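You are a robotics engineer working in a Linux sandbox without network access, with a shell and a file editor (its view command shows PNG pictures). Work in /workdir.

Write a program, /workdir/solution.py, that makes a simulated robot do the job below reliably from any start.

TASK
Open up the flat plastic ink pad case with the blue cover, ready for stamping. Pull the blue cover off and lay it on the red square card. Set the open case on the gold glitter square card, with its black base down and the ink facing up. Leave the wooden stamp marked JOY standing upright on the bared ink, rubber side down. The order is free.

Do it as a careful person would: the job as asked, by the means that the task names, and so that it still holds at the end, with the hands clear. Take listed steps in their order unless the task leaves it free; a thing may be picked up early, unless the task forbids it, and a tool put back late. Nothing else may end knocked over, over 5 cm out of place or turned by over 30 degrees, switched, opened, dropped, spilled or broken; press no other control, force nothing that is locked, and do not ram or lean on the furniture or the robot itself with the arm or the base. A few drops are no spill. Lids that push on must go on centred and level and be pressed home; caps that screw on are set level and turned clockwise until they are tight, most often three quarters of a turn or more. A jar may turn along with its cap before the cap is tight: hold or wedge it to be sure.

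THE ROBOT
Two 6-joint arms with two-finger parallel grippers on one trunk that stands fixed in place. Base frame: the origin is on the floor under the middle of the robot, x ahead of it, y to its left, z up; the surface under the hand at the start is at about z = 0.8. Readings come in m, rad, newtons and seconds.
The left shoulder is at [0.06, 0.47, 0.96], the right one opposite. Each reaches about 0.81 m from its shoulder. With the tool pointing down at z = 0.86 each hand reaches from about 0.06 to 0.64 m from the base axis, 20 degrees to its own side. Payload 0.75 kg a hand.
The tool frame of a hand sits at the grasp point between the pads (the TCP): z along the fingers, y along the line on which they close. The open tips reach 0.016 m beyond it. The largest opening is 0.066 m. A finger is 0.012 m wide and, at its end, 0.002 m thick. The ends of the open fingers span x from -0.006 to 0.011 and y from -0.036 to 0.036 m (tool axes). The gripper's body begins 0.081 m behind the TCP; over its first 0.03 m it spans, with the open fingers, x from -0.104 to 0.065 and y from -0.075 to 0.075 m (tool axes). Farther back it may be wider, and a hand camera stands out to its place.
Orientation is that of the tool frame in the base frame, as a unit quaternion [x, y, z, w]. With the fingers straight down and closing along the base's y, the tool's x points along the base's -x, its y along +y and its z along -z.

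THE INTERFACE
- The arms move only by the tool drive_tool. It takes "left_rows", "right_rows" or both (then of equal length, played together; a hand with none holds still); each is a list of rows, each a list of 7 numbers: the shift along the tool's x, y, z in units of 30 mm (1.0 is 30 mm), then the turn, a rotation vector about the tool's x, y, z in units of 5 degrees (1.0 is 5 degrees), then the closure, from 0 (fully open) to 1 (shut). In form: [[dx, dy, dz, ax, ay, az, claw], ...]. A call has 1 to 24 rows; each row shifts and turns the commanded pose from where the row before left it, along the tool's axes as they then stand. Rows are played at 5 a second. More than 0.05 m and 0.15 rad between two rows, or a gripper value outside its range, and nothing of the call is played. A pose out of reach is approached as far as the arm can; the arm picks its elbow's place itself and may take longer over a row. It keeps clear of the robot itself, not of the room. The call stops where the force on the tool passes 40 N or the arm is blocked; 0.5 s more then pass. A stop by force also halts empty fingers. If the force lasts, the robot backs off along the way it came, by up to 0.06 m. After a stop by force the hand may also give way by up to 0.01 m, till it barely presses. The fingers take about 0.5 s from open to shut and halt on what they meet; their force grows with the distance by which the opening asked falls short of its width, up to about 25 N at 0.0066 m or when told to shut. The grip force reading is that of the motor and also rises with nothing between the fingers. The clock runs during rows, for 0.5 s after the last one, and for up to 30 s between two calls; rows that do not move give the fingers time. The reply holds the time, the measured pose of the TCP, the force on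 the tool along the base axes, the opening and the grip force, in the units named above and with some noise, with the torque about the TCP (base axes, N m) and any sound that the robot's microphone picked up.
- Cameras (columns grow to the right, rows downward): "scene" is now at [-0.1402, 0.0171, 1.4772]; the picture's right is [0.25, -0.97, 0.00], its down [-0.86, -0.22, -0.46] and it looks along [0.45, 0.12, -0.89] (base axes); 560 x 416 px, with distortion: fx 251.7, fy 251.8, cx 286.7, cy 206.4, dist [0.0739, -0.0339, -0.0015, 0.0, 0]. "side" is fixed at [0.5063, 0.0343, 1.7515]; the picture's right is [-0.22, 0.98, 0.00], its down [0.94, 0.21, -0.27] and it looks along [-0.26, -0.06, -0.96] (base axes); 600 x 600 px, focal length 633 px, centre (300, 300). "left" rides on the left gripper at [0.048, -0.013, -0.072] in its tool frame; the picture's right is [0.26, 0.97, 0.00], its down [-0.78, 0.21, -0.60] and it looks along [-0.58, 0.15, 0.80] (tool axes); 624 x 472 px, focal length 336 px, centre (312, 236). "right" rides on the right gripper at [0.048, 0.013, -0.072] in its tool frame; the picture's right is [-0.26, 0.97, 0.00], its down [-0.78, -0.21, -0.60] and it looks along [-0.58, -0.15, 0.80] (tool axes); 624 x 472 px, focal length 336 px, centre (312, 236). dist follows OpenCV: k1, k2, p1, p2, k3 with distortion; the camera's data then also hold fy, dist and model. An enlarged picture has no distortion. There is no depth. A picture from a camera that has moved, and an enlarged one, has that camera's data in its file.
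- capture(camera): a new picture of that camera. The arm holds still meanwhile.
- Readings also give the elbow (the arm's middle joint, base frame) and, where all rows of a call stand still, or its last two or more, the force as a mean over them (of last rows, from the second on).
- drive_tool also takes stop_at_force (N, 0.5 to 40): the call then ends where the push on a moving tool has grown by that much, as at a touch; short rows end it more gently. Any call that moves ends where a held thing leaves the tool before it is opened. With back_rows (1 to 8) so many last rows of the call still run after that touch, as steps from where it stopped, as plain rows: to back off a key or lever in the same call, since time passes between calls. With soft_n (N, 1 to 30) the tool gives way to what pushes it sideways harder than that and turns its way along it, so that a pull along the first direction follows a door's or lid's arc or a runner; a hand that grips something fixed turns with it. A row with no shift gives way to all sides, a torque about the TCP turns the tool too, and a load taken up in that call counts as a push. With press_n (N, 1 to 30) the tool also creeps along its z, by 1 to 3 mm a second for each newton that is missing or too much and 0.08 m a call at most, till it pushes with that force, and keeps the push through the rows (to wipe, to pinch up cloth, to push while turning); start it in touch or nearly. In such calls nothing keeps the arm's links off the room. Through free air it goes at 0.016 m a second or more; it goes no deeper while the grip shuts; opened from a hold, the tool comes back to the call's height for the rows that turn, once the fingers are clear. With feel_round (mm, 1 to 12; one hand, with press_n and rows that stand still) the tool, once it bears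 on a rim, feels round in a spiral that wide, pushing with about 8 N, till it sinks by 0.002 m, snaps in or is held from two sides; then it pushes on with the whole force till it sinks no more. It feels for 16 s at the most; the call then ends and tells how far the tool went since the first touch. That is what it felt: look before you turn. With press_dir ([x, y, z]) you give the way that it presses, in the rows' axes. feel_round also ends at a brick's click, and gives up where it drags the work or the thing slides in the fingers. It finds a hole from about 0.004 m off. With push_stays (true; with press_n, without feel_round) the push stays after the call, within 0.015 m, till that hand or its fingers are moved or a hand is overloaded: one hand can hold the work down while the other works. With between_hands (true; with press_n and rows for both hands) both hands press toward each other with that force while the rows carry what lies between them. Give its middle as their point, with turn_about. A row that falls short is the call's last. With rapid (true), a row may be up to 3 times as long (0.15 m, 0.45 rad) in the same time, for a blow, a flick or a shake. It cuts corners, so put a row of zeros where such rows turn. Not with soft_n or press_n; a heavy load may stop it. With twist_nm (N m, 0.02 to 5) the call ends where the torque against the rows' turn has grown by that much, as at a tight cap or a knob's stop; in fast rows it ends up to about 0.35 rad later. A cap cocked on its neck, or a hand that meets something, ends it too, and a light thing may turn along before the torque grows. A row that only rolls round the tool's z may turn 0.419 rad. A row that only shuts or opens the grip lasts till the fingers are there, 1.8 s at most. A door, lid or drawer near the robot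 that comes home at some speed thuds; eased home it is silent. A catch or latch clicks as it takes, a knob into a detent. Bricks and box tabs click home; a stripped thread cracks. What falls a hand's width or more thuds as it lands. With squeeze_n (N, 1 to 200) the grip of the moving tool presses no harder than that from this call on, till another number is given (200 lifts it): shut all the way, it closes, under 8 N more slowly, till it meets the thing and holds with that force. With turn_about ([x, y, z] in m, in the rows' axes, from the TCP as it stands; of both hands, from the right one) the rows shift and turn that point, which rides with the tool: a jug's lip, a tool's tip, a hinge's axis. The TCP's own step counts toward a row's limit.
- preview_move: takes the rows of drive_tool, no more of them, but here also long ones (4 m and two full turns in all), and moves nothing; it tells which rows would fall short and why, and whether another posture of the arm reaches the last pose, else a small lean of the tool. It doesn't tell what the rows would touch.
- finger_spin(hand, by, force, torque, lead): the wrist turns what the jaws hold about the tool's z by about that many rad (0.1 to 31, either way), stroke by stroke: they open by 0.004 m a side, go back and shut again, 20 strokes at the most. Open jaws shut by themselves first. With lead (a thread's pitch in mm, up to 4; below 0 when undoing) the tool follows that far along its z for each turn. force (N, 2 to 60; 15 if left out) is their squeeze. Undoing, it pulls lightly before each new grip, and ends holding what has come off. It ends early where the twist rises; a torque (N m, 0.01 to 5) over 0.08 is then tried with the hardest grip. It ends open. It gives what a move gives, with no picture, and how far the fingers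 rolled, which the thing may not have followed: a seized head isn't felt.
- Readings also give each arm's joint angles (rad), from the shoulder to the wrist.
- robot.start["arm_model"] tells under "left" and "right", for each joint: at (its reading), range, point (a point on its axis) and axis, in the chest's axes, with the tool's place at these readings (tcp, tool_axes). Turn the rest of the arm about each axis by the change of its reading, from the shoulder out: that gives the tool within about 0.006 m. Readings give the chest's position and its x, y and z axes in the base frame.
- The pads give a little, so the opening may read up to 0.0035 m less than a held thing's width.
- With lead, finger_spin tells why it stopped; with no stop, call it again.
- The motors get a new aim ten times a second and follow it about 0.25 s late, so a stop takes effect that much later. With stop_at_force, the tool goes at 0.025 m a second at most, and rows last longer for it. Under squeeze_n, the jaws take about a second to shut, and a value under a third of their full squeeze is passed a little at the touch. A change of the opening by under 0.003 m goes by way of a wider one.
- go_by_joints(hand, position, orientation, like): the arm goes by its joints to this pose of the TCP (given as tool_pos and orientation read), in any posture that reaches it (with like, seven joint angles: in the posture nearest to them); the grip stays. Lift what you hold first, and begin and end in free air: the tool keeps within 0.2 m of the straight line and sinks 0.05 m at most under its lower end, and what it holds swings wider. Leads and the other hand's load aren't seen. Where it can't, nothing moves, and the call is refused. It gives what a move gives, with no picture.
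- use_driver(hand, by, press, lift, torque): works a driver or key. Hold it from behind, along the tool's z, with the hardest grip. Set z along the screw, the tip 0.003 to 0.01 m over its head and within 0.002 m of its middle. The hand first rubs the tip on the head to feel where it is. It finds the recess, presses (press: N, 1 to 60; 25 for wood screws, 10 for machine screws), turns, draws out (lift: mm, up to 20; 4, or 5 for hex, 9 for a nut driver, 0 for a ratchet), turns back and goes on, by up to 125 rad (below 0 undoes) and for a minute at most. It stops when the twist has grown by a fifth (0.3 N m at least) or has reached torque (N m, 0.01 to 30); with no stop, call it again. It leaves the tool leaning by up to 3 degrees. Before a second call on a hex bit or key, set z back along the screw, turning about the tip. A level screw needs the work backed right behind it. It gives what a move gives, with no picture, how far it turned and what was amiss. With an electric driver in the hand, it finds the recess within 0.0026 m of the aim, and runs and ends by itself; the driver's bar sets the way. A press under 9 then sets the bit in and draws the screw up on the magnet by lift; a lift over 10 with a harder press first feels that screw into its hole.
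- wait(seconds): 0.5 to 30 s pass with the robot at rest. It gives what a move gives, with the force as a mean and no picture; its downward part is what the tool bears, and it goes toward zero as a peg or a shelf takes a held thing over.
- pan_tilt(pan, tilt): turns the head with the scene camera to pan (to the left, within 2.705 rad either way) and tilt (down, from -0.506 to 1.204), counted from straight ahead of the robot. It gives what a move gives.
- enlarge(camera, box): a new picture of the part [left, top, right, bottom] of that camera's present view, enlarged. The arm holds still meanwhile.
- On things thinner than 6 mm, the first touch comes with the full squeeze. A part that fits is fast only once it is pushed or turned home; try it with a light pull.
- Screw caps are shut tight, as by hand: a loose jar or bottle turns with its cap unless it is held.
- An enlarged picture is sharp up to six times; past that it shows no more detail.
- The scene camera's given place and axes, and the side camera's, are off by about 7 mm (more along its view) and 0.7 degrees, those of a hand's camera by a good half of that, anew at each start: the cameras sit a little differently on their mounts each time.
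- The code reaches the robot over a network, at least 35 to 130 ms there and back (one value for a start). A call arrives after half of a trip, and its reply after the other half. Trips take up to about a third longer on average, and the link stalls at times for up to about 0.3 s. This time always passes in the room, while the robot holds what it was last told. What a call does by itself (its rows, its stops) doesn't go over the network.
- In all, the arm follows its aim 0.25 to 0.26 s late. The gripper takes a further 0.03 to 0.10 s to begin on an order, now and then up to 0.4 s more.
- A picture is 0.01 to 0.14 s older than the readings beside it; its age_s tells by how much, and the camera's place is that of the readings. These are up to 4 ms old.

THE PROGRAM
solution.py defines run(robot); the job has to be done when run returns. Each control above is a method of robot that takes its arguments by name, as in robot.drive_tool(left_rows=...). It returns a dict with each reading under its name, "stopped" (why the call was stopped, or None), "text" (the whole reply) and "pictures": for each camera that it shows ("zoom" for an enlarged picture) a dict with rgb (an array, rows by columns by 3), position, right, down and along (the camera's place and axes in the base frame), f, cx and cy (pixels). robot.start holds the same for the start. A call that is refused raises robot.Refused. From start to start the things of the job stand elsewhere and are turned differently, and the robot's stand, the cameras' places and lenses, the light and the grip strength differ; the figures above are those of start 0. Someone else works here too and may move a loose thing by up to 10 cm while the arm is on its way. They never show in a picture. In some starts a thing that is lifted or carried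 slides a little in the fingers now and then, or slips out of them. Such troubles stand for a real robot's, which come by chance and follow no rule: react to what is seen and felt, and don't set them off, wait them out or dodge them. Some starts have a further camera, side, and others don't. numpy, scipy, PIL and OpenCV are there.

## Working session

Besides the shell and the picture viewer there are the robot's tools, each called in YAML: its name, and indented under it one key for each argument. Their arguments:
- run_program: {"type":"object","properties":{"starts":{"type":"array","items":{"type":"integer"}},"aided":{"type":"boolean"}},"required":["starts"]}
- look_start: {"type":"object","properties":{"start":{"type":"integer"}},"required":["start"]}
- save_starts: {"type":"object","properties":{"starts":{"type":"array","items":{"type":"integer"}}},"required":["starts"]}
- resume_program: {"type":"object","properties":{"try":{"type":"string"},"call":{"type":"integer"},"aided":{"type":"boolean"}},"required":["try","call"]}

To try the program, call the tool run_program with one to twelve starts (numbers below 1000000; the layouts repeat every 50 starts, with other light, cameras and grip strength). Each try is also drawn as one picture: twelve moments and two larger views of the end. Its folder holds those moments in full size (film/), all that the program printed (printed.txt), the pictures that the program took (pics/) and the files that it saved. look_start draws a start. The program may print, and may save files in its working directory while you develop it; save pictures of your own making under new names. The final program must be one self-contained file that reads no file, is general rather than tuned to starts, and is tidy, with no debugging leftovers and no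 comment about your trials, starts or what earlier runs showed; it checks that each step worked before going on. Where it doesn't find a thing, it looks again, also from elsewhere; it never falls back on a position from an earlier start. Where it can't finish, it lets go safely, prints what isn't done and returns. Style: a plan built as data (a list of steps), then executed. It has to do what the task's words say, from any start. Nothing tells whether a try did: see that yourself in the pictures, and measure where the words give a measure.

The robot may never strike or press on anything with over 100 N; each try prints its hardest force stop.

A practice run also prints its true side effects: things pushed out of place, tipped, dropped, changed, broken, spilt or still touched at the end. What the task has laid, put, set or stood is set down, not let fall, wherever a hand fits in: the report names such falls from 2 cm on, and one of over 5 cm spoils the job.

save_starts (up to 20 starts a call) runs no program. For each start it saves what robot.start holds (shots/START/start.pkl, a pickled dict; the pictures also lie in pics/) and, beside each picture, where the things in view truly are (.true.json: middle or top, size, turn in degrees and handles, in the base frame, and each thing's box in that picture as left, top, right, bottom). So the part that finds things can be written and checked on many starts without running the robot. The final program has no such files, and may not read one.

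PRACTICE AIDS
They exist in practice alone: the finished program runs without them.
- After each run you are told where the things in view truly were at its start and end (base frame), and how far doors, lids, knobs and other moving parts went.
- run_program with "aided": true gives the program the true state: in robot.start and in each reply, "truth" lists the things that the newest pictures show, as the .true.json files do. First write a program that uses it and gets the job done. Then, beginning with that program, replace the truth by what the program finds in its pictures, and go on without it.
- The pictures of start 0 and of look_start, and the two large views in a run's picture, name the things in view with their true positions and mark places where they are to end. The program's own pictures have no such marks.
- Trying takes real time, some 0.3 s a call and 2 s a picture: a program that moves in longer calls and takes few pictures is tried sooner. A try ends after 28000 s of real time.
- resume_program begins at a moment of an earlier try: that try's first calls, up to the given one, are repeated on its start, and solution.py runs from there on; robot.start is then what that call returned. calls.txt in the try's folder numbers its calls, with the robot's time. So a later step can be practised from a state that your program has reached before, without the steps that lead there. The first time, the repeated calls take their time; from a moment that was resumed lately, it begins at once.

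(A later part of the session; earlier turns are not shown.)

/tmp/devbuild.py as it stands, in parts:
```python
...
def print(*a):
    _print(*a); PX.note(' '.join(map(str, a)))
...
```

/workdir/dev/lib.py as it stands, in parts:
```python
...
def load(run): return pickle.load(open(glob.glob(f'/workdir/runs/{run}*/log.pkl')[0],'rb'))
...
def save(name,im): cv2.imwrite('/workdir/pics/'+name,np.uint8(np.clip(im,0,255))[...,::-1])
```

run_program:
  starts: [40,41,42,43,44,45,46,47,48,49]

```text
start 40: the program ran to its end; ended at 192 s after 161 calls; force stops 0; side effects: none; picture: runs/047_start40/film.png
truly, at the start (base frame, m): blue ink pad middle [0.42, 0.07, 0.807], turned -90.0 degrees; red square card middle [0.336, 0.256, 0.8], turned 58.0 degrees; gold glitter card middle [0.331, -0.097, 0.8], turned 28.0 degrees; joy stamp middle [0.372, -0.274, 0.813], turned 112.0 degrees; blue ink pad lid middle [0.42, 0.07, 0.812], turned -90.0 degrees; teal pen cap middle [0.479, -0.37, 0.806], turned 92.0 degrees; teal sparkle pen middle [0.477, -0.314, 0.806], turned 92.0 degrees; silver sparkle pen middle [0.514, -0.318, 0.806], turned 95.0 degrees; silver pen cap middle [0.519, -0.374, 0.806], turned 95.0 degrees; gold sparkle pen middle [0.551, -0.322, 0.806], turned 98.0 degrees; gold pen cap middle [0.558, -0.377, 0.806], turned 98.0 degrees; medium snowflake die middle [0.495, -0.475, 0.8], turned -90.0 degrees; wax picker middle [0.585, -0.297, 0.804], turned -3.0 degrees; small acrylic block middle [0.562, 0.042, 0.809], turned -75.0 degrees; medium silver snowflake middle [0.577, 0.053, 0.804], turned -88.0 degrees; glue nozzle middle [0.617, 0.062, 0.816], turned -5.0 degrees
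truly, at the end (base frame, m): blue ink pad middle [0.333, -0.093, 0.807], turned -61.0 degrees; red square card middle [0.335, 0.256, 0.8], turned 58.0 degrees; gold glitter card middle [0.331, -0.097, 0.8], turned 28.0 degrees; joy stamp middle [0.332, -0.091, 0.827], turned 119.0 degrees; teal sparkle pen middle [0.477, -0.314, 0.806], turned 92.0 degrees; teal pen cap middle [0.479, -0.37, 0.806], turned 92.0 degrees; blue ink pad lid middle [0.335, 0.258, 0.806], turned -121.0 degrees; large acrylic block middle [0.505, 0.325, 0.806], turned -82.0 degrees; silver sparkle pen middle [0.514, -0.318, 0.806], turned 95.0 degrees; silver pen cap middle [0.519, -0.374, 0.806], turned 95.0 degrees; gold sparkle pen middle [0.551, -0.322, 0.806], turned 98.0 degrees; gold pen cap middle [0.558, -0.377, 0.806], turned 98.0 degrees; white background card middle [0.52, 0.45, 0.8], turned -94.0 degrees; medium snowflake die middle [0.495, -0.475, 0.8], turned -90.0 degrees; wax picker middle [0.585, -0.297, 0.804], turned -3.0 degrees; red stopper pin middle [0.548, -0.195, 0.802], turned -165.0 degrees
truly, parts that move: die press crank turns from 0 (shut) to 1440 (open) degrees: 0 at the start, 0 to 0 on the way, 0 at the end
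Step: bring the closed case within reach of both hands
Step: pull the blue cover off
Step: lay the cover on the red card
Step: set the open case on the gold card
Step: stand the JOY stamp on the ink
All done.

start 41: the program ran to its end; ended at 232 s after 179 calls; force stops 0; side effects: none; picture: runs/047_start41/film.png
truly, at the start (base frame, m): blue ink pad middle [0.47, 0.07, 0.807], turned -90.0 degrees; red square card middle [0.366, 0.234, 0.8], turned 7.0 degrees; gold glitter card middle [0.382, -0.101, 0.8], turned -84.0 degrees; joy stamp middle [0.337, -0.229, 0.813], turned -70.0 degrees; teal sparkle pen middle [0.527, -0.315, 0.806], turned 92.0 degrees; teal pen cap middle [0.529, -0.37, 0.806], turned 92.0 degrees; silver sparkle pen middle [0.564, -0.318, 0.806], turned 95.0 degrees; blue ink pad lid middle [0.47, 0.07, 0.812], turned -90.0 degrees; silver pen cap middle [0.569, -0.374, 0.806], turned 95.0 degrees; gold sparkle pen middle [0.601, -0.322, 0.806], turned 98.0 degrees; medium snowflake die middle [0.545, -0.475, 0.8], turned -90.0 degrees; gold pen cap middle [0.608, -0.377, 0.806], turned 98.0 degrees; wax picker middle [0.635, -0.297, 0.804], turned -3.0 degrees; small acrylic block middle [0.612, 0.042, 0.809], turned -75.0 degrees; medium silver snowflake middle [0.627, 0.052, 0.804], turned -88.0 degrees; die press crank middle [0.647, -0.595, 0.926], turned to 0.0 degrees (shut 0.0, open 1440.0)
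truly, at the end (base frame, m): blue ink pad middle [0.385, -0.101, 0.807], turned -84.0 degrees; red square card middle [0.366, 0.234, 0.8], turned 7.0 degrees; gold glitter card middle [0.381, -0.101, 0.8], turned -84.0 degrees; joy stamp middle [0.387, -0.101, 0.827], turned -83.0 degrees; blue ink pad lid middle [0.369, 0.233, 0.806], turned -82.0 degrees; teal sparkle pen middle [0.527, -0.315, 0.806], turned 92.0 degrees; teal pen cap middle [0.529, -0.37, 0.806], turned 92.0 degrees; large acrylic block middle [0.555, 0.325, 0.806], turned -82.0 degrees; silver sparkle pen middle [0.564, -0.318, 0.806], turned 95.0 degrees; silver pen cap middle [0.569, -0.374, 0.806], turned 95.0 degrees; gold sparkle pen middle [0.601, -0.322, 0.806], turned 98.0 degrees; medium snowflake die middle [0.545, -0.475, 0.8], turned -90.0 degrees; gold pen cap middle [0.608, -0.377, 0.806], turned 98.0 degrees; white background card middle [0.57, 0.45, 0.8], turned -94.0 degrees; red stopper pin middle [0.598, -0.195, 0.802], turned -165.0 degrees; wax picker middle [0.635, -0.297, 0.804], turned -3.0 degrees
truly, parts that move: die press crank turns from 0 (shut) to 1440 (open) degrees: 0 at the start, 0 to 0 on the way, 0 at the end
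Step: bring the closed case within reach of both hands
Trouble: stopped in row 1 (left hand): the held thing left the tool; the commanded pose is now the measured one; the closed case has left the left hand
Step: bring the closed case within reach of both hands
Step: pull the blue cover off
Step: lay the cover on the red card
Step: set the open case on the gold card
Step: stand the JOY stamp on the ink
All done.

start 42: the program ran to its end; ended at 170 s after 135 calls; force stops 0; side effects: none; picture: runs/047_start42/film.png
truly, at the start (base frame, m): blue ink pad middle [0.42, 0.07, 0.807], turned -90.0 degrees; red square card middle [0.352, 0.25, 0.8], turned 168.0 degrees; gold glitter card middle [0.405, -0.025, 0.8], turned -86.0 degrees; joy stamp middle [0.337, -0.111, 0.813], turned 30.0 degrees; blue ink pad lid middle [0.42, 0.07, 0.812], turned -90.0 degrees; teal sparkle pen middle [0.477, -0.315, 0.806], turned 92.0 degrees; silver sparkle pen middle [0.514, -0.318, 0.806], turned 95.0 degrees; gold sparkle pen middle [0.551, -0.322, 0.806], turned 98.0 degrees; teal pen cap middle [0.479, -0.37, 0.806], turned 92.0 degrees; wax picker middle [0.585, -0.297, 0.804], turned -3.0 degrees; small acrylic block middle [0.562, 0.042, 0.809], turned -75.0 degrees; silver pen cap middle [0.519, -0.374, 0.806], turned 95.0 degrees; medium silver snowflake middle [0.577, 0.052, 0.804], turned -88.0 degrees; gold pen cap middle [0.558, -0.377, 0.806], turned 98.0 degrees; glue nozzle middle [0.617, 0.062, 0.816], turned -5.0 degrees; fine-tip glue bottle middle [0.614, 0.022, 0.816], turned -5.0 degrees
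truly, at the end (base frame, m): blue ink pad middle [0.404, -0.026, 0.807], turned -86.0 degrees; red square card middle [0.352, 0.25, 0.8], turned 168.0 degrees; gold glitter card middle [0.405, -0.025, 0.8], turned -86.0 degrees; joy stamp middle [0.407, -0.025, 0.827], turned -88.0 degrees; blue ink pad lid middle [0.353, 0.247, 0.806], turned -102.0 degrees; teal sparkle pen middle [0.477, -0.315, 0.806], turned 92.0 degrees; teal pen cap middle [0.479, -0.37, 0.806], turned 92.0 degrees; large acrylic block middle [0.505, 0.325, 0.806], turned -82.0 degrees; silver sparkle pen middle [0.514, -0.318, 0.806], turned 95.0 degrees; silver pen cap middle [0.519, -0.374, 0.806], turned 95.0 degrees; gold sparkle pen middle [0.551, -0.322, 0.806], turned 98.0 degrees; gold pen cap middle [0.558, -0.377, 0.806], turned 98.0 degrees; white background card middle [0.52, 0.45, 0.8], turned -94.0 degrees; medium snowflake die middle [0.495, -0.475, 0.8], turned -90.0 degrees; wax picker middle [0.585, -0.297, 0.804], turned -3.0 degrees; red stopper pin middle [0.548, -0.195, 0.802], turned -165.0 degrees
Step: pull the blue cover off
Step: lay the cover on the red card
Step: set the open case on the gold card
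Step: stand the JOY stamp on the ink
All done.

start 43: the program ran to its end; ended at 200 s after 169 calls; force stops 0; side effects: none; picture: runs/047_start43/film.png
truly, at the start (base frame, m): blue ink pad middle [0.42, 0.07, 0.807], turned -90.0 degrees; red square card middle [0.323, 0.27, 0.8], turned -36.0 degrees; gold glitter card middle [0.318, -0.139, 0.8], turned 168.0 degrees; joy stamp middle [0.405, -0.036, 0.813], turned 93.0 degrees; blue ink pad lid middle [0.42, 0.07, 0.812], turned -90.0 degrees; small acrylic block middle [0.562, 0.042, 0.809], turned -75.0 degrees; medium silver snowflake middle [0.577, 0.052, 0.804], turned -88.0 degrees; teal sparkle pen middle [0.477, -0.315, 0.806], turned 92.0 degrees; glue nozzle middle [0.617, 0.062, 0.816], turned -5.0 degrees; fine-tip glue bottle middle [0.614, 0.022, 0.816], turned -5.0 degrees; small silver snowflake middle [0.619, 0.083, 0.804], turned -67.0 degrees; large acrylic block middle [0.505, 0.325, 0.806], turned -82.0 degrees; white card panel middle [0.618, 0.045, 0.804], turned -129.0 degrees; silver sparkle pen middle [0.514, -0.318, 0.806], turned 95.0 degrees; grid paper pad middle [0.624, 0.039, 0.802], turned -90.0 degrees; teal pen cap middle [0.479, -0.37, 0.806], turned 92.0 degrees
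truly, at the end (base frame, m): blue ink pad middle [0.318, -0.132, 0.807], turned -101.0 degrees; red square card middle [0.324, 0.267, 0.8], turned -36.0 degrees; gold glitter card middle [0.319, -0.139, 0.8], turned 168.0 degrees; joy stamp middle [0.317, -0.128, 0.827], turned 80.0 degrees; teal sparkle pen middle [0.477, -0.315, 0.806], turned 92.0 degrees; teal pen cap middle [0.479, -0.37, 0.806], turned 92.0 degrees; silver sparkle pen middle [0.514, -0.318, 0.806], turned 95.0 degrees; blue ink pad lid middle [0.319, 0.269, 0.806], turned -126.0 degrees; silver pen cap middle [0.519, -0.374, 0.806], turned 95.0 degrees; large acrylic block middle [0.505, 0.325, 0.806], turned -82.0 degrees; gold sparkle pen middle [0.551, -0.322, 0.806], turned 98.0 degrees; gold pen cap middle [0.558, -0.377, 0.806], turned 98.0 degrees; medium snowflake die middle [0.495, -0.475, 0.8], turned -90.0 degrees; white background card middle [0.52, 0.45, 0.8], turned -94.0 degrees; wax picker middle [0.585, -0.297, 0.804], turned -3.0 degrees; cream note card middle [0.605, 0.325, 0.8], turned -87.0 degrees
Step: bring the closed case within reach of both hands
Step: pull the blue cover off
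Step: lay the cover on the red card
Step: set the open case on the gold card
Step: stand the JOY stamp on the ink
All done.

start 44: the program ran to its end; ended at 251 s after 208 calls; force stops 0; side effects: none; picture: runs/047_start44/film.png
truly, at the start (base frame, m): blue ink pad middle [0.47, 0.07, 0.807], turned -90.0 degrees; red square card middle [0.428, 0.291, 0.8], turned 98.0 degrees; gold glitter card middle [0.363, -0.011, 0.8], turned -5.0 degrees; joy stamp middle [0.441, -0.1, 0.813], turned -21.0 degrees; blue ink pad lid middle [0.47, 0.07, 0.812], turned -90.0 degrees; small acrylic block middle [0.612, 0.042, 0.809], turned -75.0 degrees; large acrylic block middle [0.555, 0.325, 0.806], turned -82.0 degrees; medium silver snowflake middle [0.627, 0.053, 0.804], turned -88.0 degrees; glue nozzle middle [0.667, 0.062, 0.816], turned -5.0 degrees; small silver snowflake middle [0.669, 0.083, 0.804], turned -67.0 degrees; fine-tip glue bottle middle [0.664, 0.022, 0.816], turned -5.0 degrees; white card panel middle [0.668, 0.045, 0.804], turned -129.0 degrees; teal sparkle pen middle [0.527, -0.314, 0.806], turned 92.0 degrees; grid paper pad middle [0.674, 0.039, 0.802], turned -90.0 degrees; large silver snowflake middle [0.684, 0.016, 0.804], turned -33.0 degrees; cream note card middle [0.655, 0.325, 0.8], turned -87.0 degrees
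truly, at the end (base frame, m): blue ink pad middle [0.361, -0.009, 0.807], turned -95.0 degrees; red square card middle [0.428, 0.291, 0.8], turned 98.0 degrees; gold glitter card middle [0.363, -0.011, 0.8], turned -5.0 degrees; joy stamp middle [0.363, -0.008, 0.827], turned -95.0 degrees; blue ink pad lid middle [0.429, 0.288, 0.806], turned -82.0 degrees; teal sparkle pen middle [0.527, -0.314, 0.806], turned 92.0 degrees; teal pen cap middle [0.529, -0.37, 0.806], turned 92.0 degrees; silver sparkle pen middle [0.564, -0.318, 0.806], turned 95.0 degrees; silver pen cap middle [0.569, -0.374, 0.806], turned 95.0 degrees; large acrylic block middle [0.555, 0.325, 0.806], turned -82.0 degrees; gold sparkle pen middle [0.601, -0.322, 0.806], turned 98.0 degrees; medium snowflake die middle [0.545, -0.475, 0.8], turned -90.0 degrees; gold pen cap middle [0.608, -0.377, 0.806], turned 98.0 degrees; white background card middle [0.57, 0.45, 0.8], turned -94.0 degrees; wax picker middle [0.635, -0.297, 0.804], turned -3.0 degrees; cream note card middle [0.655, 0.325, 0.8], turned -87.0 degrees
Step: bring the closed case within reach of both hands
Step: pull the blue cover off
Step: lay the cover on the red card
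Step: set the open case on the gold card
Step: stand the JOY stamp on the ink
Trouble: the right hand does not see the JOY stamp
Step: stand the JOY stamp on the ink
Step: stand the JOY stamp on the ink
All done.

start 45: the program ran to its end; ended at 188 s after 160 calls; force stops 0; side effects: none; picture: runs/047_start45/film.png
truly, at the start (base frame, m): blue ink pad middle [0.42, 0.07, 0.807], turned -90.0 degrees; red square card middle [0.373, 0.237, 0.8], turned -114.0 degrees; gold glitter card middle [0.415, -0.06, 0.8], turned -90.0 degrees; joy stamp middle [0.342, -0.051, 0.813], turned -58.0 degrees; blue ink pad lid middle [0.42, 0.07, 0.812], turned -90.0 degrees; small acrylic block middle [0.562, 0.042, 0.809], turned -75.0 degrees; teal sparkle pen middle [0.477, -0.314, 0.806], turned 92.0 degrees; medium silver snowflake middle [0.577, 0.053, 0.804], turned -88.0 degrees; silver sparkle pen middle [0.514, -0.318, 0.806], turned 95.0 degrees; glue nozzle middle [0.617, 0.062, 0.816], turned -5.0 degrees; large acrylic block middle [0.505, 0.325, 0.806], turned -82.0 degrees; fine-tip glue bottle middle [0.614, 0.022, 0.816], turned -5.0 degrees; small silver snowflake middle [0.619, 0.083, 0.804], turned -67.0 degrees; white card panel middle [0.618, 0.045, 0.804], turned -129.0 degrees; gold sparkle pen middle [0.551, -0.322, 0.806], turned 98.0 degrees; teal pen cap middle [0.479, -0.37, 0.806], turned 92.0 degrees
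truly, at the end (base frame, m): blue ink pad middle [0.414, -0.057, 0.807], turned -88.0 degrees; red square card middle [0.373, 0.237, 0.8], turned -114.0 degrees; gold glitter card middle [0.415, -0.06, 0.8], turned -90.0 degrees; joy stamp middle [0.415, -0.055, 0.827], turned -88.0 degrees; teal sparkle pen middle [0.477, -0.314, 0.806], turned 92.0 degrees; teal pen cap middle [0.479, -0.37, 0.806], turned 92.0 degrees; blue ink pad lid middle [0.372, 0.236, 0.806], turned -114.0 degrees; silver sparkle pen middle [0.514, -0.318, 0.806], turned 95.0 degrees; large acrylic block middle [0.505, 0.325, 0.806], turned -82.0 degrees; silver pen cap middle [0.519, -0.374, 0.806], turned 95.0 degrees; gold sparkle pen middle [0.551, -0.322, 0.806], turned 98.0 degrees; gold pen cap middle [0.558, -0.377, 0.806], turned 98.0 degrees; medium snowflake die middle [0.495, -0.475, 0.8], turned -90.0 degrees; white background card middle [0.52, 0.45, 0.8], turned -94.0 degrees; wax picker middle [0.585, -0.297, 0.804], turned -3.0 degrees; cream note card middle [0.605, 0.325, 0.8], turned -87.0 degrees
Step: bring the closed case within reach of both hands
Step: pull the blue cover off
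Step: lay the cover on the red card
Step: set the open case on the gold card
Step: stand the JOY stamp on the ink
All done.

start 46: the program ran to its end; ended at 150 s after 127 calls; force stops 0; side effects: none; picture: runs/047_start46/film.png
truly, at the start (base frame, m): blue ink pad middle [0.42, 0.07, 0.807], turned -90.0 degrees; red square card middle [0.368, 0.322, 0.8], turned -141.0 degrees; gold glitter card middle [0.359, -0.083, 0.8], turned -44.0 degrees; joy stamp middle [0.36, -0.274, 0.813], turned 26.0 degrees; teal sparkle pen middle [0.477, -0.315, 0.806], turned 92.0 degrees; teal pen cap middle [0.479, -0.37, 0.806], turned 92.0 degrees; silver sparkle pen middle [0.514, -0.318, 0.806], turned 95.0 degrees; silver pen cap middle [0.519, -0.374, 0.806], turned 95.0 degrees; gold sparkle pen middle [0.551, -0.322, 0.806], turned 98.0 degrees; gold pen cap middle [0.558, -0.377, 0.806], turned 98.0 degrees; blue ink pad lid middle [0.42, 0.07, 0.812], turned -90.0 degrees; wax picker middle [0.585, -0.297, 0.804], turned -3.0 degrees; medium snowflake die middle [0.495, -0.475, 0.8], turned -90.0 degrees; die press crank middle [0.597, -0.595, 0.926], turned to 0.0 degrees (shut 0.0, open 1440.0); small acrylic block middle [0.562, 0.042, 0.809], turned -75.0 degrees; medium silver snowflake middle [0.577, 0.052, 0.804], turned -88.0 degrees
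truly, at the end (base frame, m): blue ink pad middle [0.357, -0.079, 0.807], turned -44.0 degrees; red square card middle [0.369, 0.32, 0.8], turned -142.0 degrees; gold glitter card middle [0.359, -0.083, 0.8], turned -44.0 degrees; joy stamp middle [0.358, -0.076, 0.827], turned -44.0 degrees; blue ink pad lid middle [0.367, 0.321, 0.806], turned -142.0 degrees; teal sparkle pen middle [0.477, -0.315, 0.806], turned 92.0 degrees; teal pen cap middle [0.479, -0.37, 0.806], turned 92.0 degrees; silver sparkle pen middle [0.514, -0.318, 0.806], turned 95.0 degrees; silver pen cap middle [0.519, -0.374, 0.806], turned 95.0 degrees; large acrylic block middle [0.505, 0.325, 0.806], turned -82.0 degrees; gold sparkle pen middle [0.551, -0.322, 0.806], turned 98.0 degrees; gold pen cap middle [0.558, -0.377, 0.806], turned 98.0 degrees; medium snowflake die middle [0.495, -0.475, 0.8], turned -90.0 degrees; white background card middle [0.52, 0.45, 0.8], turned -94.0 degrees; wax picker middle [0.585, -0.297, 0.804], turned -3.0 degrees; cream note card middle [0.605, 0.325, 0.8], turned -87.0 degrees
truly, parts that move: die press crank turns from 0 (shut) to 1440 (open) degrees: 0 at the start, 0 to 0 on the way, 0 at the end
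Step: pull the blue cover off
Step: lay the cover on the red card
Step: set the open case on the gold card
Step: stand the JOY stamp on the ink
All done.

start 47: the program ran to its end; ended at 209 s after 168 calls; force stops 0; side effects: none; picture: runs/047_start47/film.png
truly, at the start (base frame, m): blue ink pad middle [0.42, 0.12, 0.807], turned -90.0 degrees; red square card middle [0.318, 0.224, 0.8], turned 110.0 degrees; gold glitter card middle [0.318, -0.011, 0.8], turned 83.0 degrees; joy stamp middle [0.383, -0.14, 0.813], turned 3.0 degrees; blue ink pad lid middle [0.42, 0.12, 0.812], turned -90.0 degrees; small acrylic block middle [0.562, 0.092, 0.809], turned -75.0 degrees; medium silver snowflake middle [0.577, 0.102, 0.804], turned -88.0 degrees; glue nozzle middle [0.617, 0.112, 0.816], turned -5.0 degrees; small silver snowflake middle [0.619, 0.133, 0.804], turned -67.0 degrees; fine-tip glue bottle middle [0.614, 0.072, 0.816], turned -5.0 degrees; white card panel middle [0.618, 0.095, 0.804], turned -129.0 degrees; large acrylic block middle [0.505, 0.375, 0.806], turned -82.0 degrees; grid paper pad middle [0.624, 0.089, 0.802], turned -90.0 degrees; large silver snowflake middle [0.634, 0.066, 0.804], turned -33.0 degrees; teal sparkle pen middle [0.477, -0.265, 0.806], turned 92.0 degrees; cream note card middle [0.605, 0.375, 0.8], turned -87.0 degrees
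truly, at the end (base frame, m): blue ink pad middle [0.319, -0.005, 0.807], turned -100.0 degrees; red square card middle [0.319, 0.221, 0.8], turned 109.0 degrees; gold glitter card middle [0.319, -0.01, 0.8], turned 83.0 degrees; joy stamp middle [0.32, -0.002, 0.827], turned -100.0 degrees; teal pen cap middle [0.479, -0.32, 0.806], turned 92.0 degrees; teal sparkle pen middle [0.477, -0.265, 0.806], turned 92.0 degrees; silver pen cap middle [0.519, -0.324, 0.806], turned 95.0 degrees; large acrylic block middle [0.505, 0.375, 0.806], turned -82.0 degrees; blue ink pad lid middle [0.318, 0.22, 0.806], turned -160.0 degrees; silver sparkle pen middle [0.514, -0.268, 0.806], turned 95.0 degrees; medium snowflake die middle [0.495, -0.425, 0.8], turned -90.0 degrees; gold pen cap middle [0.558, -0.327, 0.806], turned 98.0 degrees; gold sparkle pen middle [0.551, -0.272, 0.806], turned 98.0 degrees; wax picker middle [0.585, -0.247, 0.804], turned -3.0 degrees; white background card middle [0.52, 0.5, 0.8], turned -94.0 degrees; cream note card middle [0.605, 0.375, 0.8], turned -87.0 degrees
truly, parts that move: die press crank turns from 0 (shut) to 1440 (open) degrees: 0 at the start, 0 to 0 on the way, 0 at the end
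Step: bring the closed case within reach of both hands
Step: pull the blue cover off
Step: lay the cover on the red card
Step: set the open case on the gold card
Step: stand the JOY stamp on the ink
All done.

start 48: the program ran to its end; ended at 214 s after 169 calls; force stops 0; side effects: none; picture: runs/047_start48/film.png
truly, at the start (base frame, m): blue ink pad middle [0.47, 0.12, 0.807], turned -90.0 degrees; red square card middle [0.452, 0.292, 0.8], turned 20.0 degrees; gold glitter card middle [0.349, -0.07, 0.8], turned 50.0 degrees; joy stamp middle [0.445, -0.08, 0.813], turned -156.0 degrees; blue ink pad lid middle [0.47, 0.12, 0.812], turned -90.0 degrees; teal sparkle pen middle [0.527, -0.265, 0.806], turned 92.0 degrees; small acrylic block middle [0.612, 0.092, 0.809], turned -75.0 degrees; silver sparkle pen middle [0.564, -0.268, 0.806], turned 95.0 degrees; teal pen cap middle [0.529, -0.32, 0.806], turned 92.0 degrees; medium silver snowflake middle [0.627, 0.102, 0.804], turned -88.0 degrees; large acrylic block middle [0.555, 0.375, 0.806], turned -82.0 degrees; gold sparkle pen middle [0.601, -0.272, 0.806], turned 98.0 degrees; silver pen cap middle [0.569, -0.324, 0.806], turned 95.0 degrees; glue nozzle middle [0.667, 0.112, 0.816], turned -5.0 degrees; fine-tip glue bottle middle [0.664, 0.072, 0.816], turned -5.0 degrees; small silver snowflake middle [0.669, 0.133, 0.804], turned -67.0 degrees
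truly, at the end (base frame, m): blue ink pad middle [0.307, -0.14, 0.807], turned -43.0 degrees; red square card middle [0.452, 0.292, 0.8], turned 20.0 degrees; gold glitter card middle [0.304, -0.14, 0.8], turned 48.0 degrees; joy stamp middle [0.309, -0.139, 0.827], turned 138.0 degrees; blue ink pad lid middle [0.453, 0.289, 0.806], turned -70.0 degrees; teal pen cap middle [0.529, -0.32, 0.806], turned 92.0 degrees; teal sparkle pen middle [0.527, -0.265, 0.806], turned 92.0 degrees; large acrylic block middle [0.555, 0.375, 0.806], turned -82.0 degrees; silver pen cap middle [0.569, -0.324, 0.806], turned 95.0 degrees; medium snowflake die middle [0.545, -0.425, 0.8], turned -90.0 degrees; silver sparkle pen middle [0.564, -0.268, 0.806], turned 95.0 degrees; gold pen cap middle [0.608, -0.327, 0.806], turned 98.0 degrees; gold sparkle pen middle [0.601, -0.272, 0.806], turned 98.0 degrees; white background card middle [0.57, 0.5, 0.8], turned -94.0 degrees; wax picker middle [0.635, -0.247, 0.804], turned -3.0 degrees; cream note card middle [0.655, 0.375, 0.8], turned -87.0 degrees
truly, parts that move: die press crank turns from 0 (shut) to 1440 (open) degrees: 0 at the start, 0 to 0 on the way, 0 at the end
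Step: bring the closed case within reach of both hands
Step: pull the blue cover off
Step: lay the cover on the red card
Step: set the open case on the gold card
Step: stand the JOY stamp on the ink
All done.

start 49: the program ran to its end; ended at 260 s after 206 calls; force stops 0; side effects: none; picture: runs/047_start49/film.png
truly, at the start (base frame, m): blue ink pad middle [0.42, 0.07, 0.807], turned -90.0 degrees; red square card middle [0.354, 0.236, 0.8], turned -18.0 degrees; gold glitter card middle [0.319, -0.019, 0.8], turned -115.0 degrees; joy stamp middle [0.293, -0.143, 0.813], turned -180.0 degrees; blue ink pad lid middle [0.42, 0.07, 0.812], turned -90.0 degrees; small acrylic block middle [0.562, 0.042, 0.809], turned -75.0 degrees; medium silver snowflake middle [0.577, 0.052, 0.804], turned -88.0 degrees; glue nozzle middle [0.617, 0.062, 0.816], turned -5.0 degrees; fine-tip glue bottle middle [0.614, 0.022, 0.816], turned -5.0 degrees; small silver snowflake middle [0.619, 0.083, 0.804], turned -67.0 degrees; white card panel middle [0.618, 0.045, 0.804], turned -129.0 degrees; grid paper pad middle [0.624, 0.039, 0.802], turned -90.0 degrees; large acrylic block middle [0.505, 0.325, 0.806], turned -82.0 degrees; large silver snowflake middle [0.634, 0.016, 0.804], turned -33.0 degrees; teal sparkle pen middle [0.477, -0.315, 0.806], turned 92.0 degrees; silver sparkle pen middle [0.514, -0.318, 0.806], turned 95.0 degrees
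truly, at the end (base frame, m): blue ink pad middle [0.323, -0.023, 0.807], turned -113.0 degrees; red square card middle [0.354, 0.236, 0.8], turned -18.0 degrees; gold glitter card middle [0.319, -0.019, 0.8], turned -115.0 degrees; joy stamp middle [0.323, -0.024, 0.827], turned 68.0 degrees; blue ink pad lid middle [0.353, 0.237, 0.806], turned -107.0 degrees; teal sparkle pen middle [0.477, -0.315, 0.806], turned 92.0 degrees; large acrylic block middle [0.505, 0.325, 0.806], turned -82.0 degrees; teal pen cap middle [0.479, -0.37, 0.806], turned 92.0 degrees; silver sparkle pen middle [0.514, -0.318, 0.806], turned 95.0 degrees; silver pen cap middle [0.519, -0.374, 0.806], turned 95.0 degrees; gold sparkle pen middle [0.551, -0.322, 0.806], turned 98.0 degrees; white background card middle [0.52, 0.45, 0.8], turned -94.0 degrees; gold pen cap middle [0.558, -0.377, 0.806], turned 98.0 degrees; medium snowflake die middle [0.495, -0.475, 0.8], turned -90.0 degrees; wax picker middle [0.585, -0.297, 0.804], turned -3.0 degrees; red stopper pin middle [0.548, -0.195, 0.802], turned -165.0 degrees
Step: bring the closed case within reach of both hands
Trouble: stopped in row 1 (left hand): the held thing left the tool; the commanded pose is now the measured one; the closed case has left the left hand
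Step: bring the closed case within reach of both hands
Trouble: stopped in row 6 (left hand): the held thing left the tool; the commanded pose is now the measured one; the closed case has left the left hand
Step: pull the blue cover off
Step: lay the cover on the red card
Step: set the open case on the gold card
Step: stand the JOY stamp on the ink
Step: stand the JOY stamp on the ink
All done.
```

```bash
cd /workdir; cmp solution.py dev/final_candidate_3.py && echo same; ls runs/047_start48 runs/047_start48/film; ls runs/047_start48/pics | grep -v json | tr '\n' ' '; echo; head -c 1200 runs/047_start48/calls.txt; echo; grep -l -i -E "thud|sound" runs/047_start4*/calls.txt
```

```text
same
runs/047_start48:
calls.txt
film
film.png
pics
printed.txt
solution.py

runs/047_start48/film:
00_0s.png
01_24s.png
02_35s.png
03_46s.png
04_71s.png
05_88s.png
06_100s.png
07_117s.png
08_147s.png
09_172s.png
10_193s.png
11_214s.png
000_left.png 000_right.png 000_scene.png 000_side.png 001_left.png 003_left.png 004_right.png 007_right.png 009_scene.png 010_zoom.png 011_zoom.png 012_zoom.png 015_left.png 017_left.png 020_left.png 024_left.png 026_left.png 041_scene.png 042_zoom.png 043_zoom.png 044_zoom.png 047_left.png 051_right.png 054_right.png 060_right.png 068_left.png 074_left.png 092_left.png 094_left.png 095_left.png 097_left.png 098_left.png 101_left.png 114_scene.png 115_zoom.png 116_zoom.png 117_zoom.png 120_right.png 122_right.png 127_right.png 131_right.png 133_right.png 134_right.png 136_right.png 148_scene.png 149_zoom.png 150_zoom.png 151_zoom.png 156_right.png 162_right.png 166_right.png 169_right.png 172_right.png 173_right.png 175_right.png 176_right.png 178_right.png 190_scene.png 191_zoom.png 192_zoom.png 193_zoom.png 
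1 0.1 s capture
2 4.3 s drive_tool
3 4.3 s capture
4 4.5 s capture
5 8.7 s drive_tool
6 8.7 s capture
7 10.1 s pan_tilt
8 10.2 s capture
9 10.3 s enlarge
10 10.3 s enlarge
11 10.4 s enlarge
12 23.7 s drive_tool
13 23.9 s capture
14 25.8 s drive_tool
15 25.9 s capture
16 26.9 s drive_tool
17 27.7 s drive_tool
18 27.7 s capture
19 29.6 s drive_tool
20 30.9 s drive_tool
21 31.0 s capture
22 33.2 s drive_tool
23 33.3 s capture
24 34.5 s drive_tool
25 35.3 s drive_tool
26 36.1 s drive_tool
27 36.9 s drive_tool
28 37.7 s drive_tool
29 38.5 s drive_tool
30 39.2 s drive_tool
31 40.6 s drive_tool
32 42.2 s drive_tool
33 44.8 s drive_tool
34 45.9 s pan_tilt
35 46.0 s capture
36 46.0 s enlarge
37 46.1 s enlarge
38 46.2 s enlarge
39 59.5 s drive_tool
40 59.6 s capture
41 62.0 s drive_tool
42 65.8 s drive_tool
43 65.9 s capture
44 67.7 s drive_tool
45 68.5 s drive_tool
46 68.6 s capture
47 69.8 s drive_tool
48 70.6 s drive_tool
49 71.4 s drive_tool
50 72.1 s drive_tool
51 72.2 s capture
52 74.4 s drive_tool
53 75.2 s drive_tool
54 77.0 s drive_tool
55 78.2 s drive_tool
56 79.0 s drive_tool
57 79.8 s drive_tool
58 79.8 s capture
59 80.8 s drive_tool
60 81.6 s drive_tool
61 82.4 s drive_tool
62 8
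```

View /workdir/runs/047_start48/film.png

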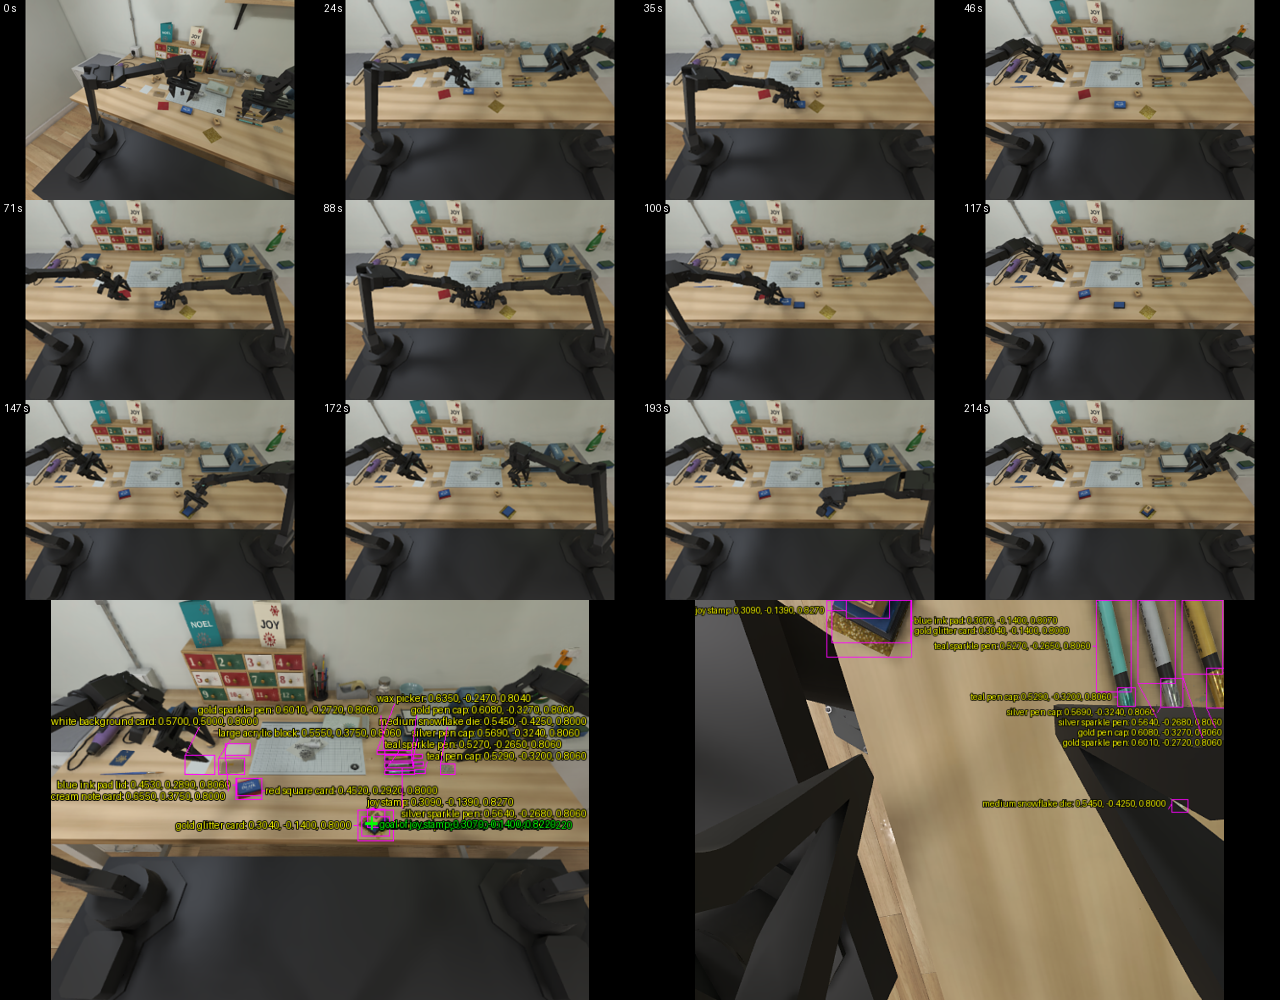

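View /workdir/runs/047_start44/film.png

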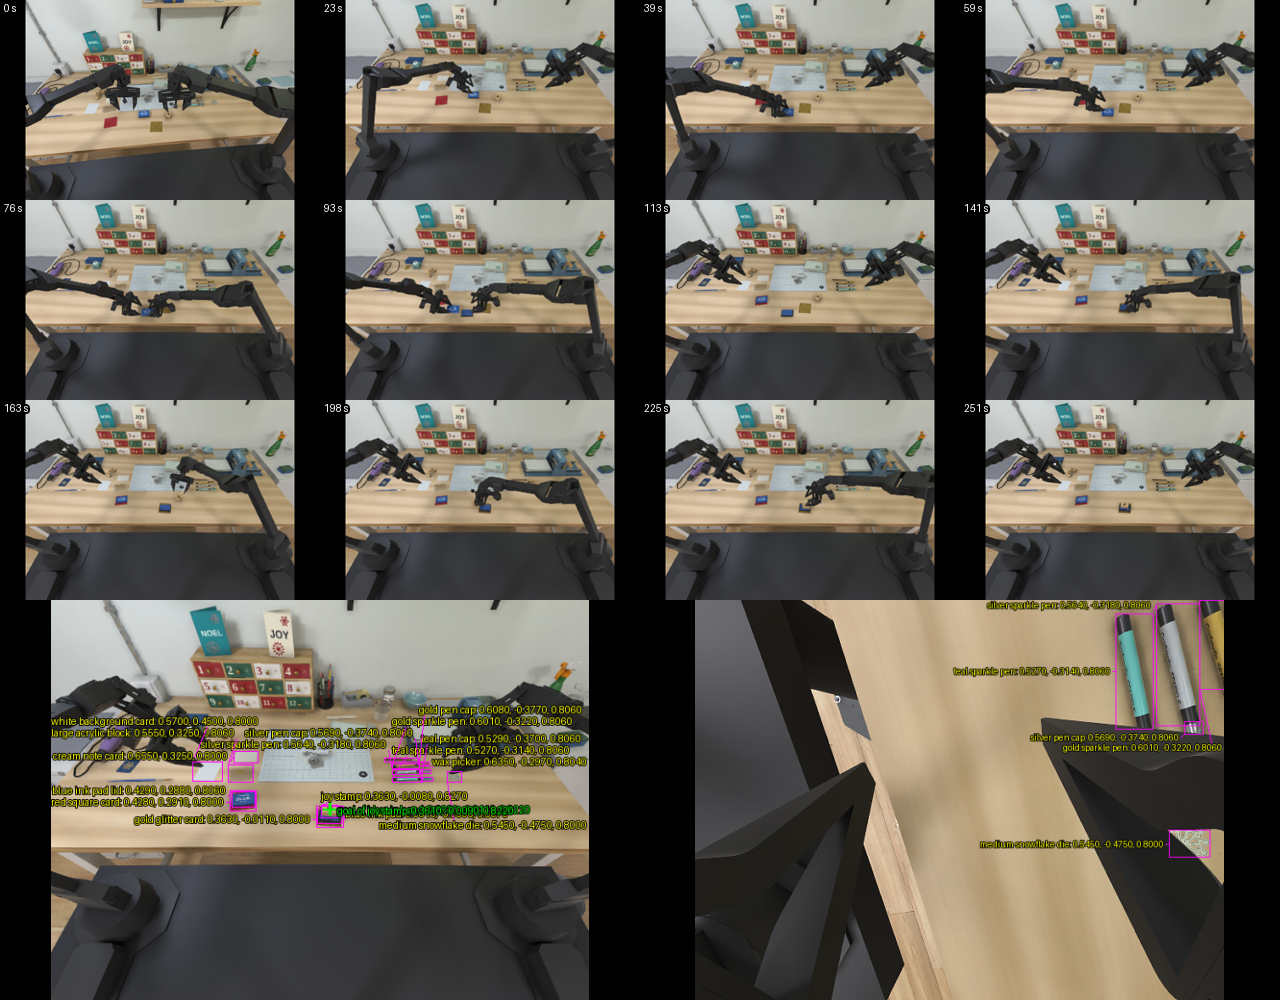

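View /workdir/runs/047_start49/film.png

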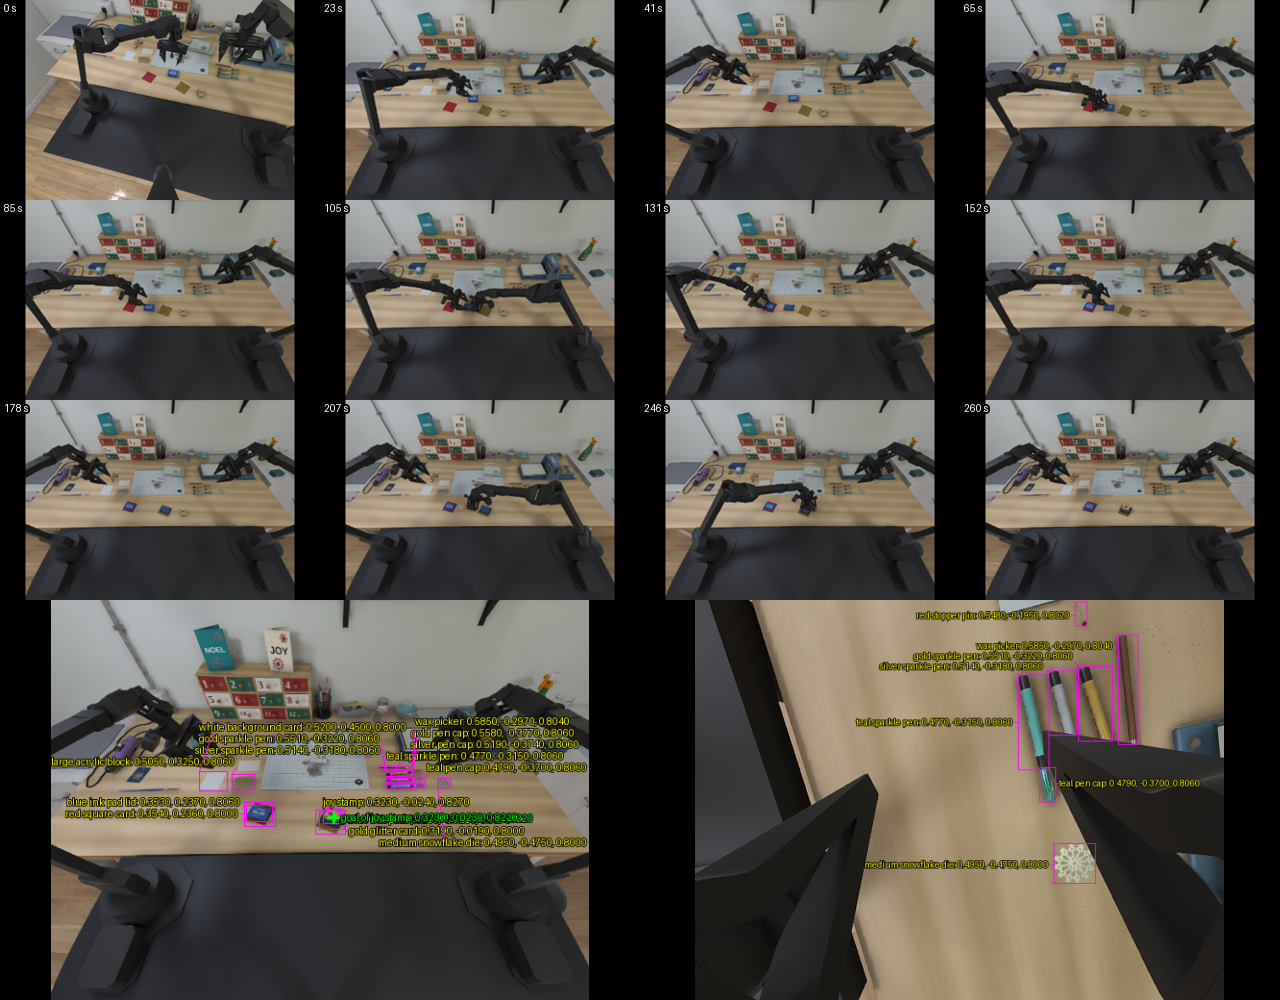

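```bash
cd /workdir; python - <<'E'
import glob, json, numpy as np, cv2
from PIL import Image, ImageDraw
def zooms(run):
    z=sorted(glob.glob(f'runs/047_start{run}/pics/*_zoom.png'))
    return [z[i:i+3] for i in range(0,len(z),3)]
def tile(p,label,size=(320,260)):
    im=Image.open(p).convert('RGB').resize(size); ImageDraw.Draw(im).text((4,4),label,fill=(255,255,0)); return im
rows=[]
rows.append([tile(zooms(48)[0][1],'48 first survey'),tile('runs/047_start48/pics/026_left.png','48 left cam before put'),tile('runs/047_start48/film/02_35s.png','48 35 s'),tile(zooms(48)[1][1],'48 second survey')])
for r in (44,49):
    zs=zooms(r); print(r,[z[1][-12:] for z in zs])
    rows.append([tile(z[1],f'{r} survey {z[1][-12:-9]}') for z in zs[-4:]])
W=Image.new('RGB',(1280,260*len(rows)))
for j,row in enumerate(rows):
    for i,t in enumerate(row): W.paste(t,(320*i,260*j))
W.save('/tmp/check_a.png')
end={40:((.335,.258),(.333,-.093)),41:((.369,.233),(.385,-.101)),42:((.353,.247),(.404,-.026)),43:((.319,.269),(.318,-.132)),44:((.429,.288),(.361,-.009)),45:((.372,.236),(.414,-.057)),46:((.367,.321),(.357,-.079)),47:((.318,.22),(.319,-.005)),48:((.453,.289),(.307,-.14)),49:((.353,.237),(.323,-.023))}
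W=Image.new('RGB',(1280,4*256))
for k,(r,pts) in enumerate(end.items()):
    for m,(x,y) in enumerate(pts):
        best=None
        for p in zooms(r)[-1]:
            c=json.load(open(p[:-4]+'.json')); im=Image.open(p).convert('RGB')
            d=np.array([x,y,.81])-c['position']; z=d@np.array(c['along'])
            u,v=c['cx']+c['f']*(d@np.array(c['right']))/z, c['cy']+c['f']*(d@np.array(c['down']))/z
            mg=min(u,v,im.width-u,im.height-v); h=c['f']*.075/z
            if best is None or mg>best[0]: best=(mg,im.crop((int(u-h),int(v-h),int(u+h),int(v+h))).resize((256,256),Image.LANCZOS))
        ImageDraw.Draw(best[1]).text((4,4),str(r),fill=(255,255,0))
        W.paste(best[1],(256*(k%5),256*(2*(k//5)+m)))
W.save('/tmp/check_b.png')
E
```

```text
44 ['011_zoom.png', '045_zoom.png', '114_zoom.png', '150_zoom.png', '162_zoom.png', '197_zoom.png', '233_zoom.png']
49 ['011_zoom.png', '038_zoom.png', '064_zoom.png', '129_zoom.png', '166_zoom.png', '197_zoom.png', '233_zoom.png']
```

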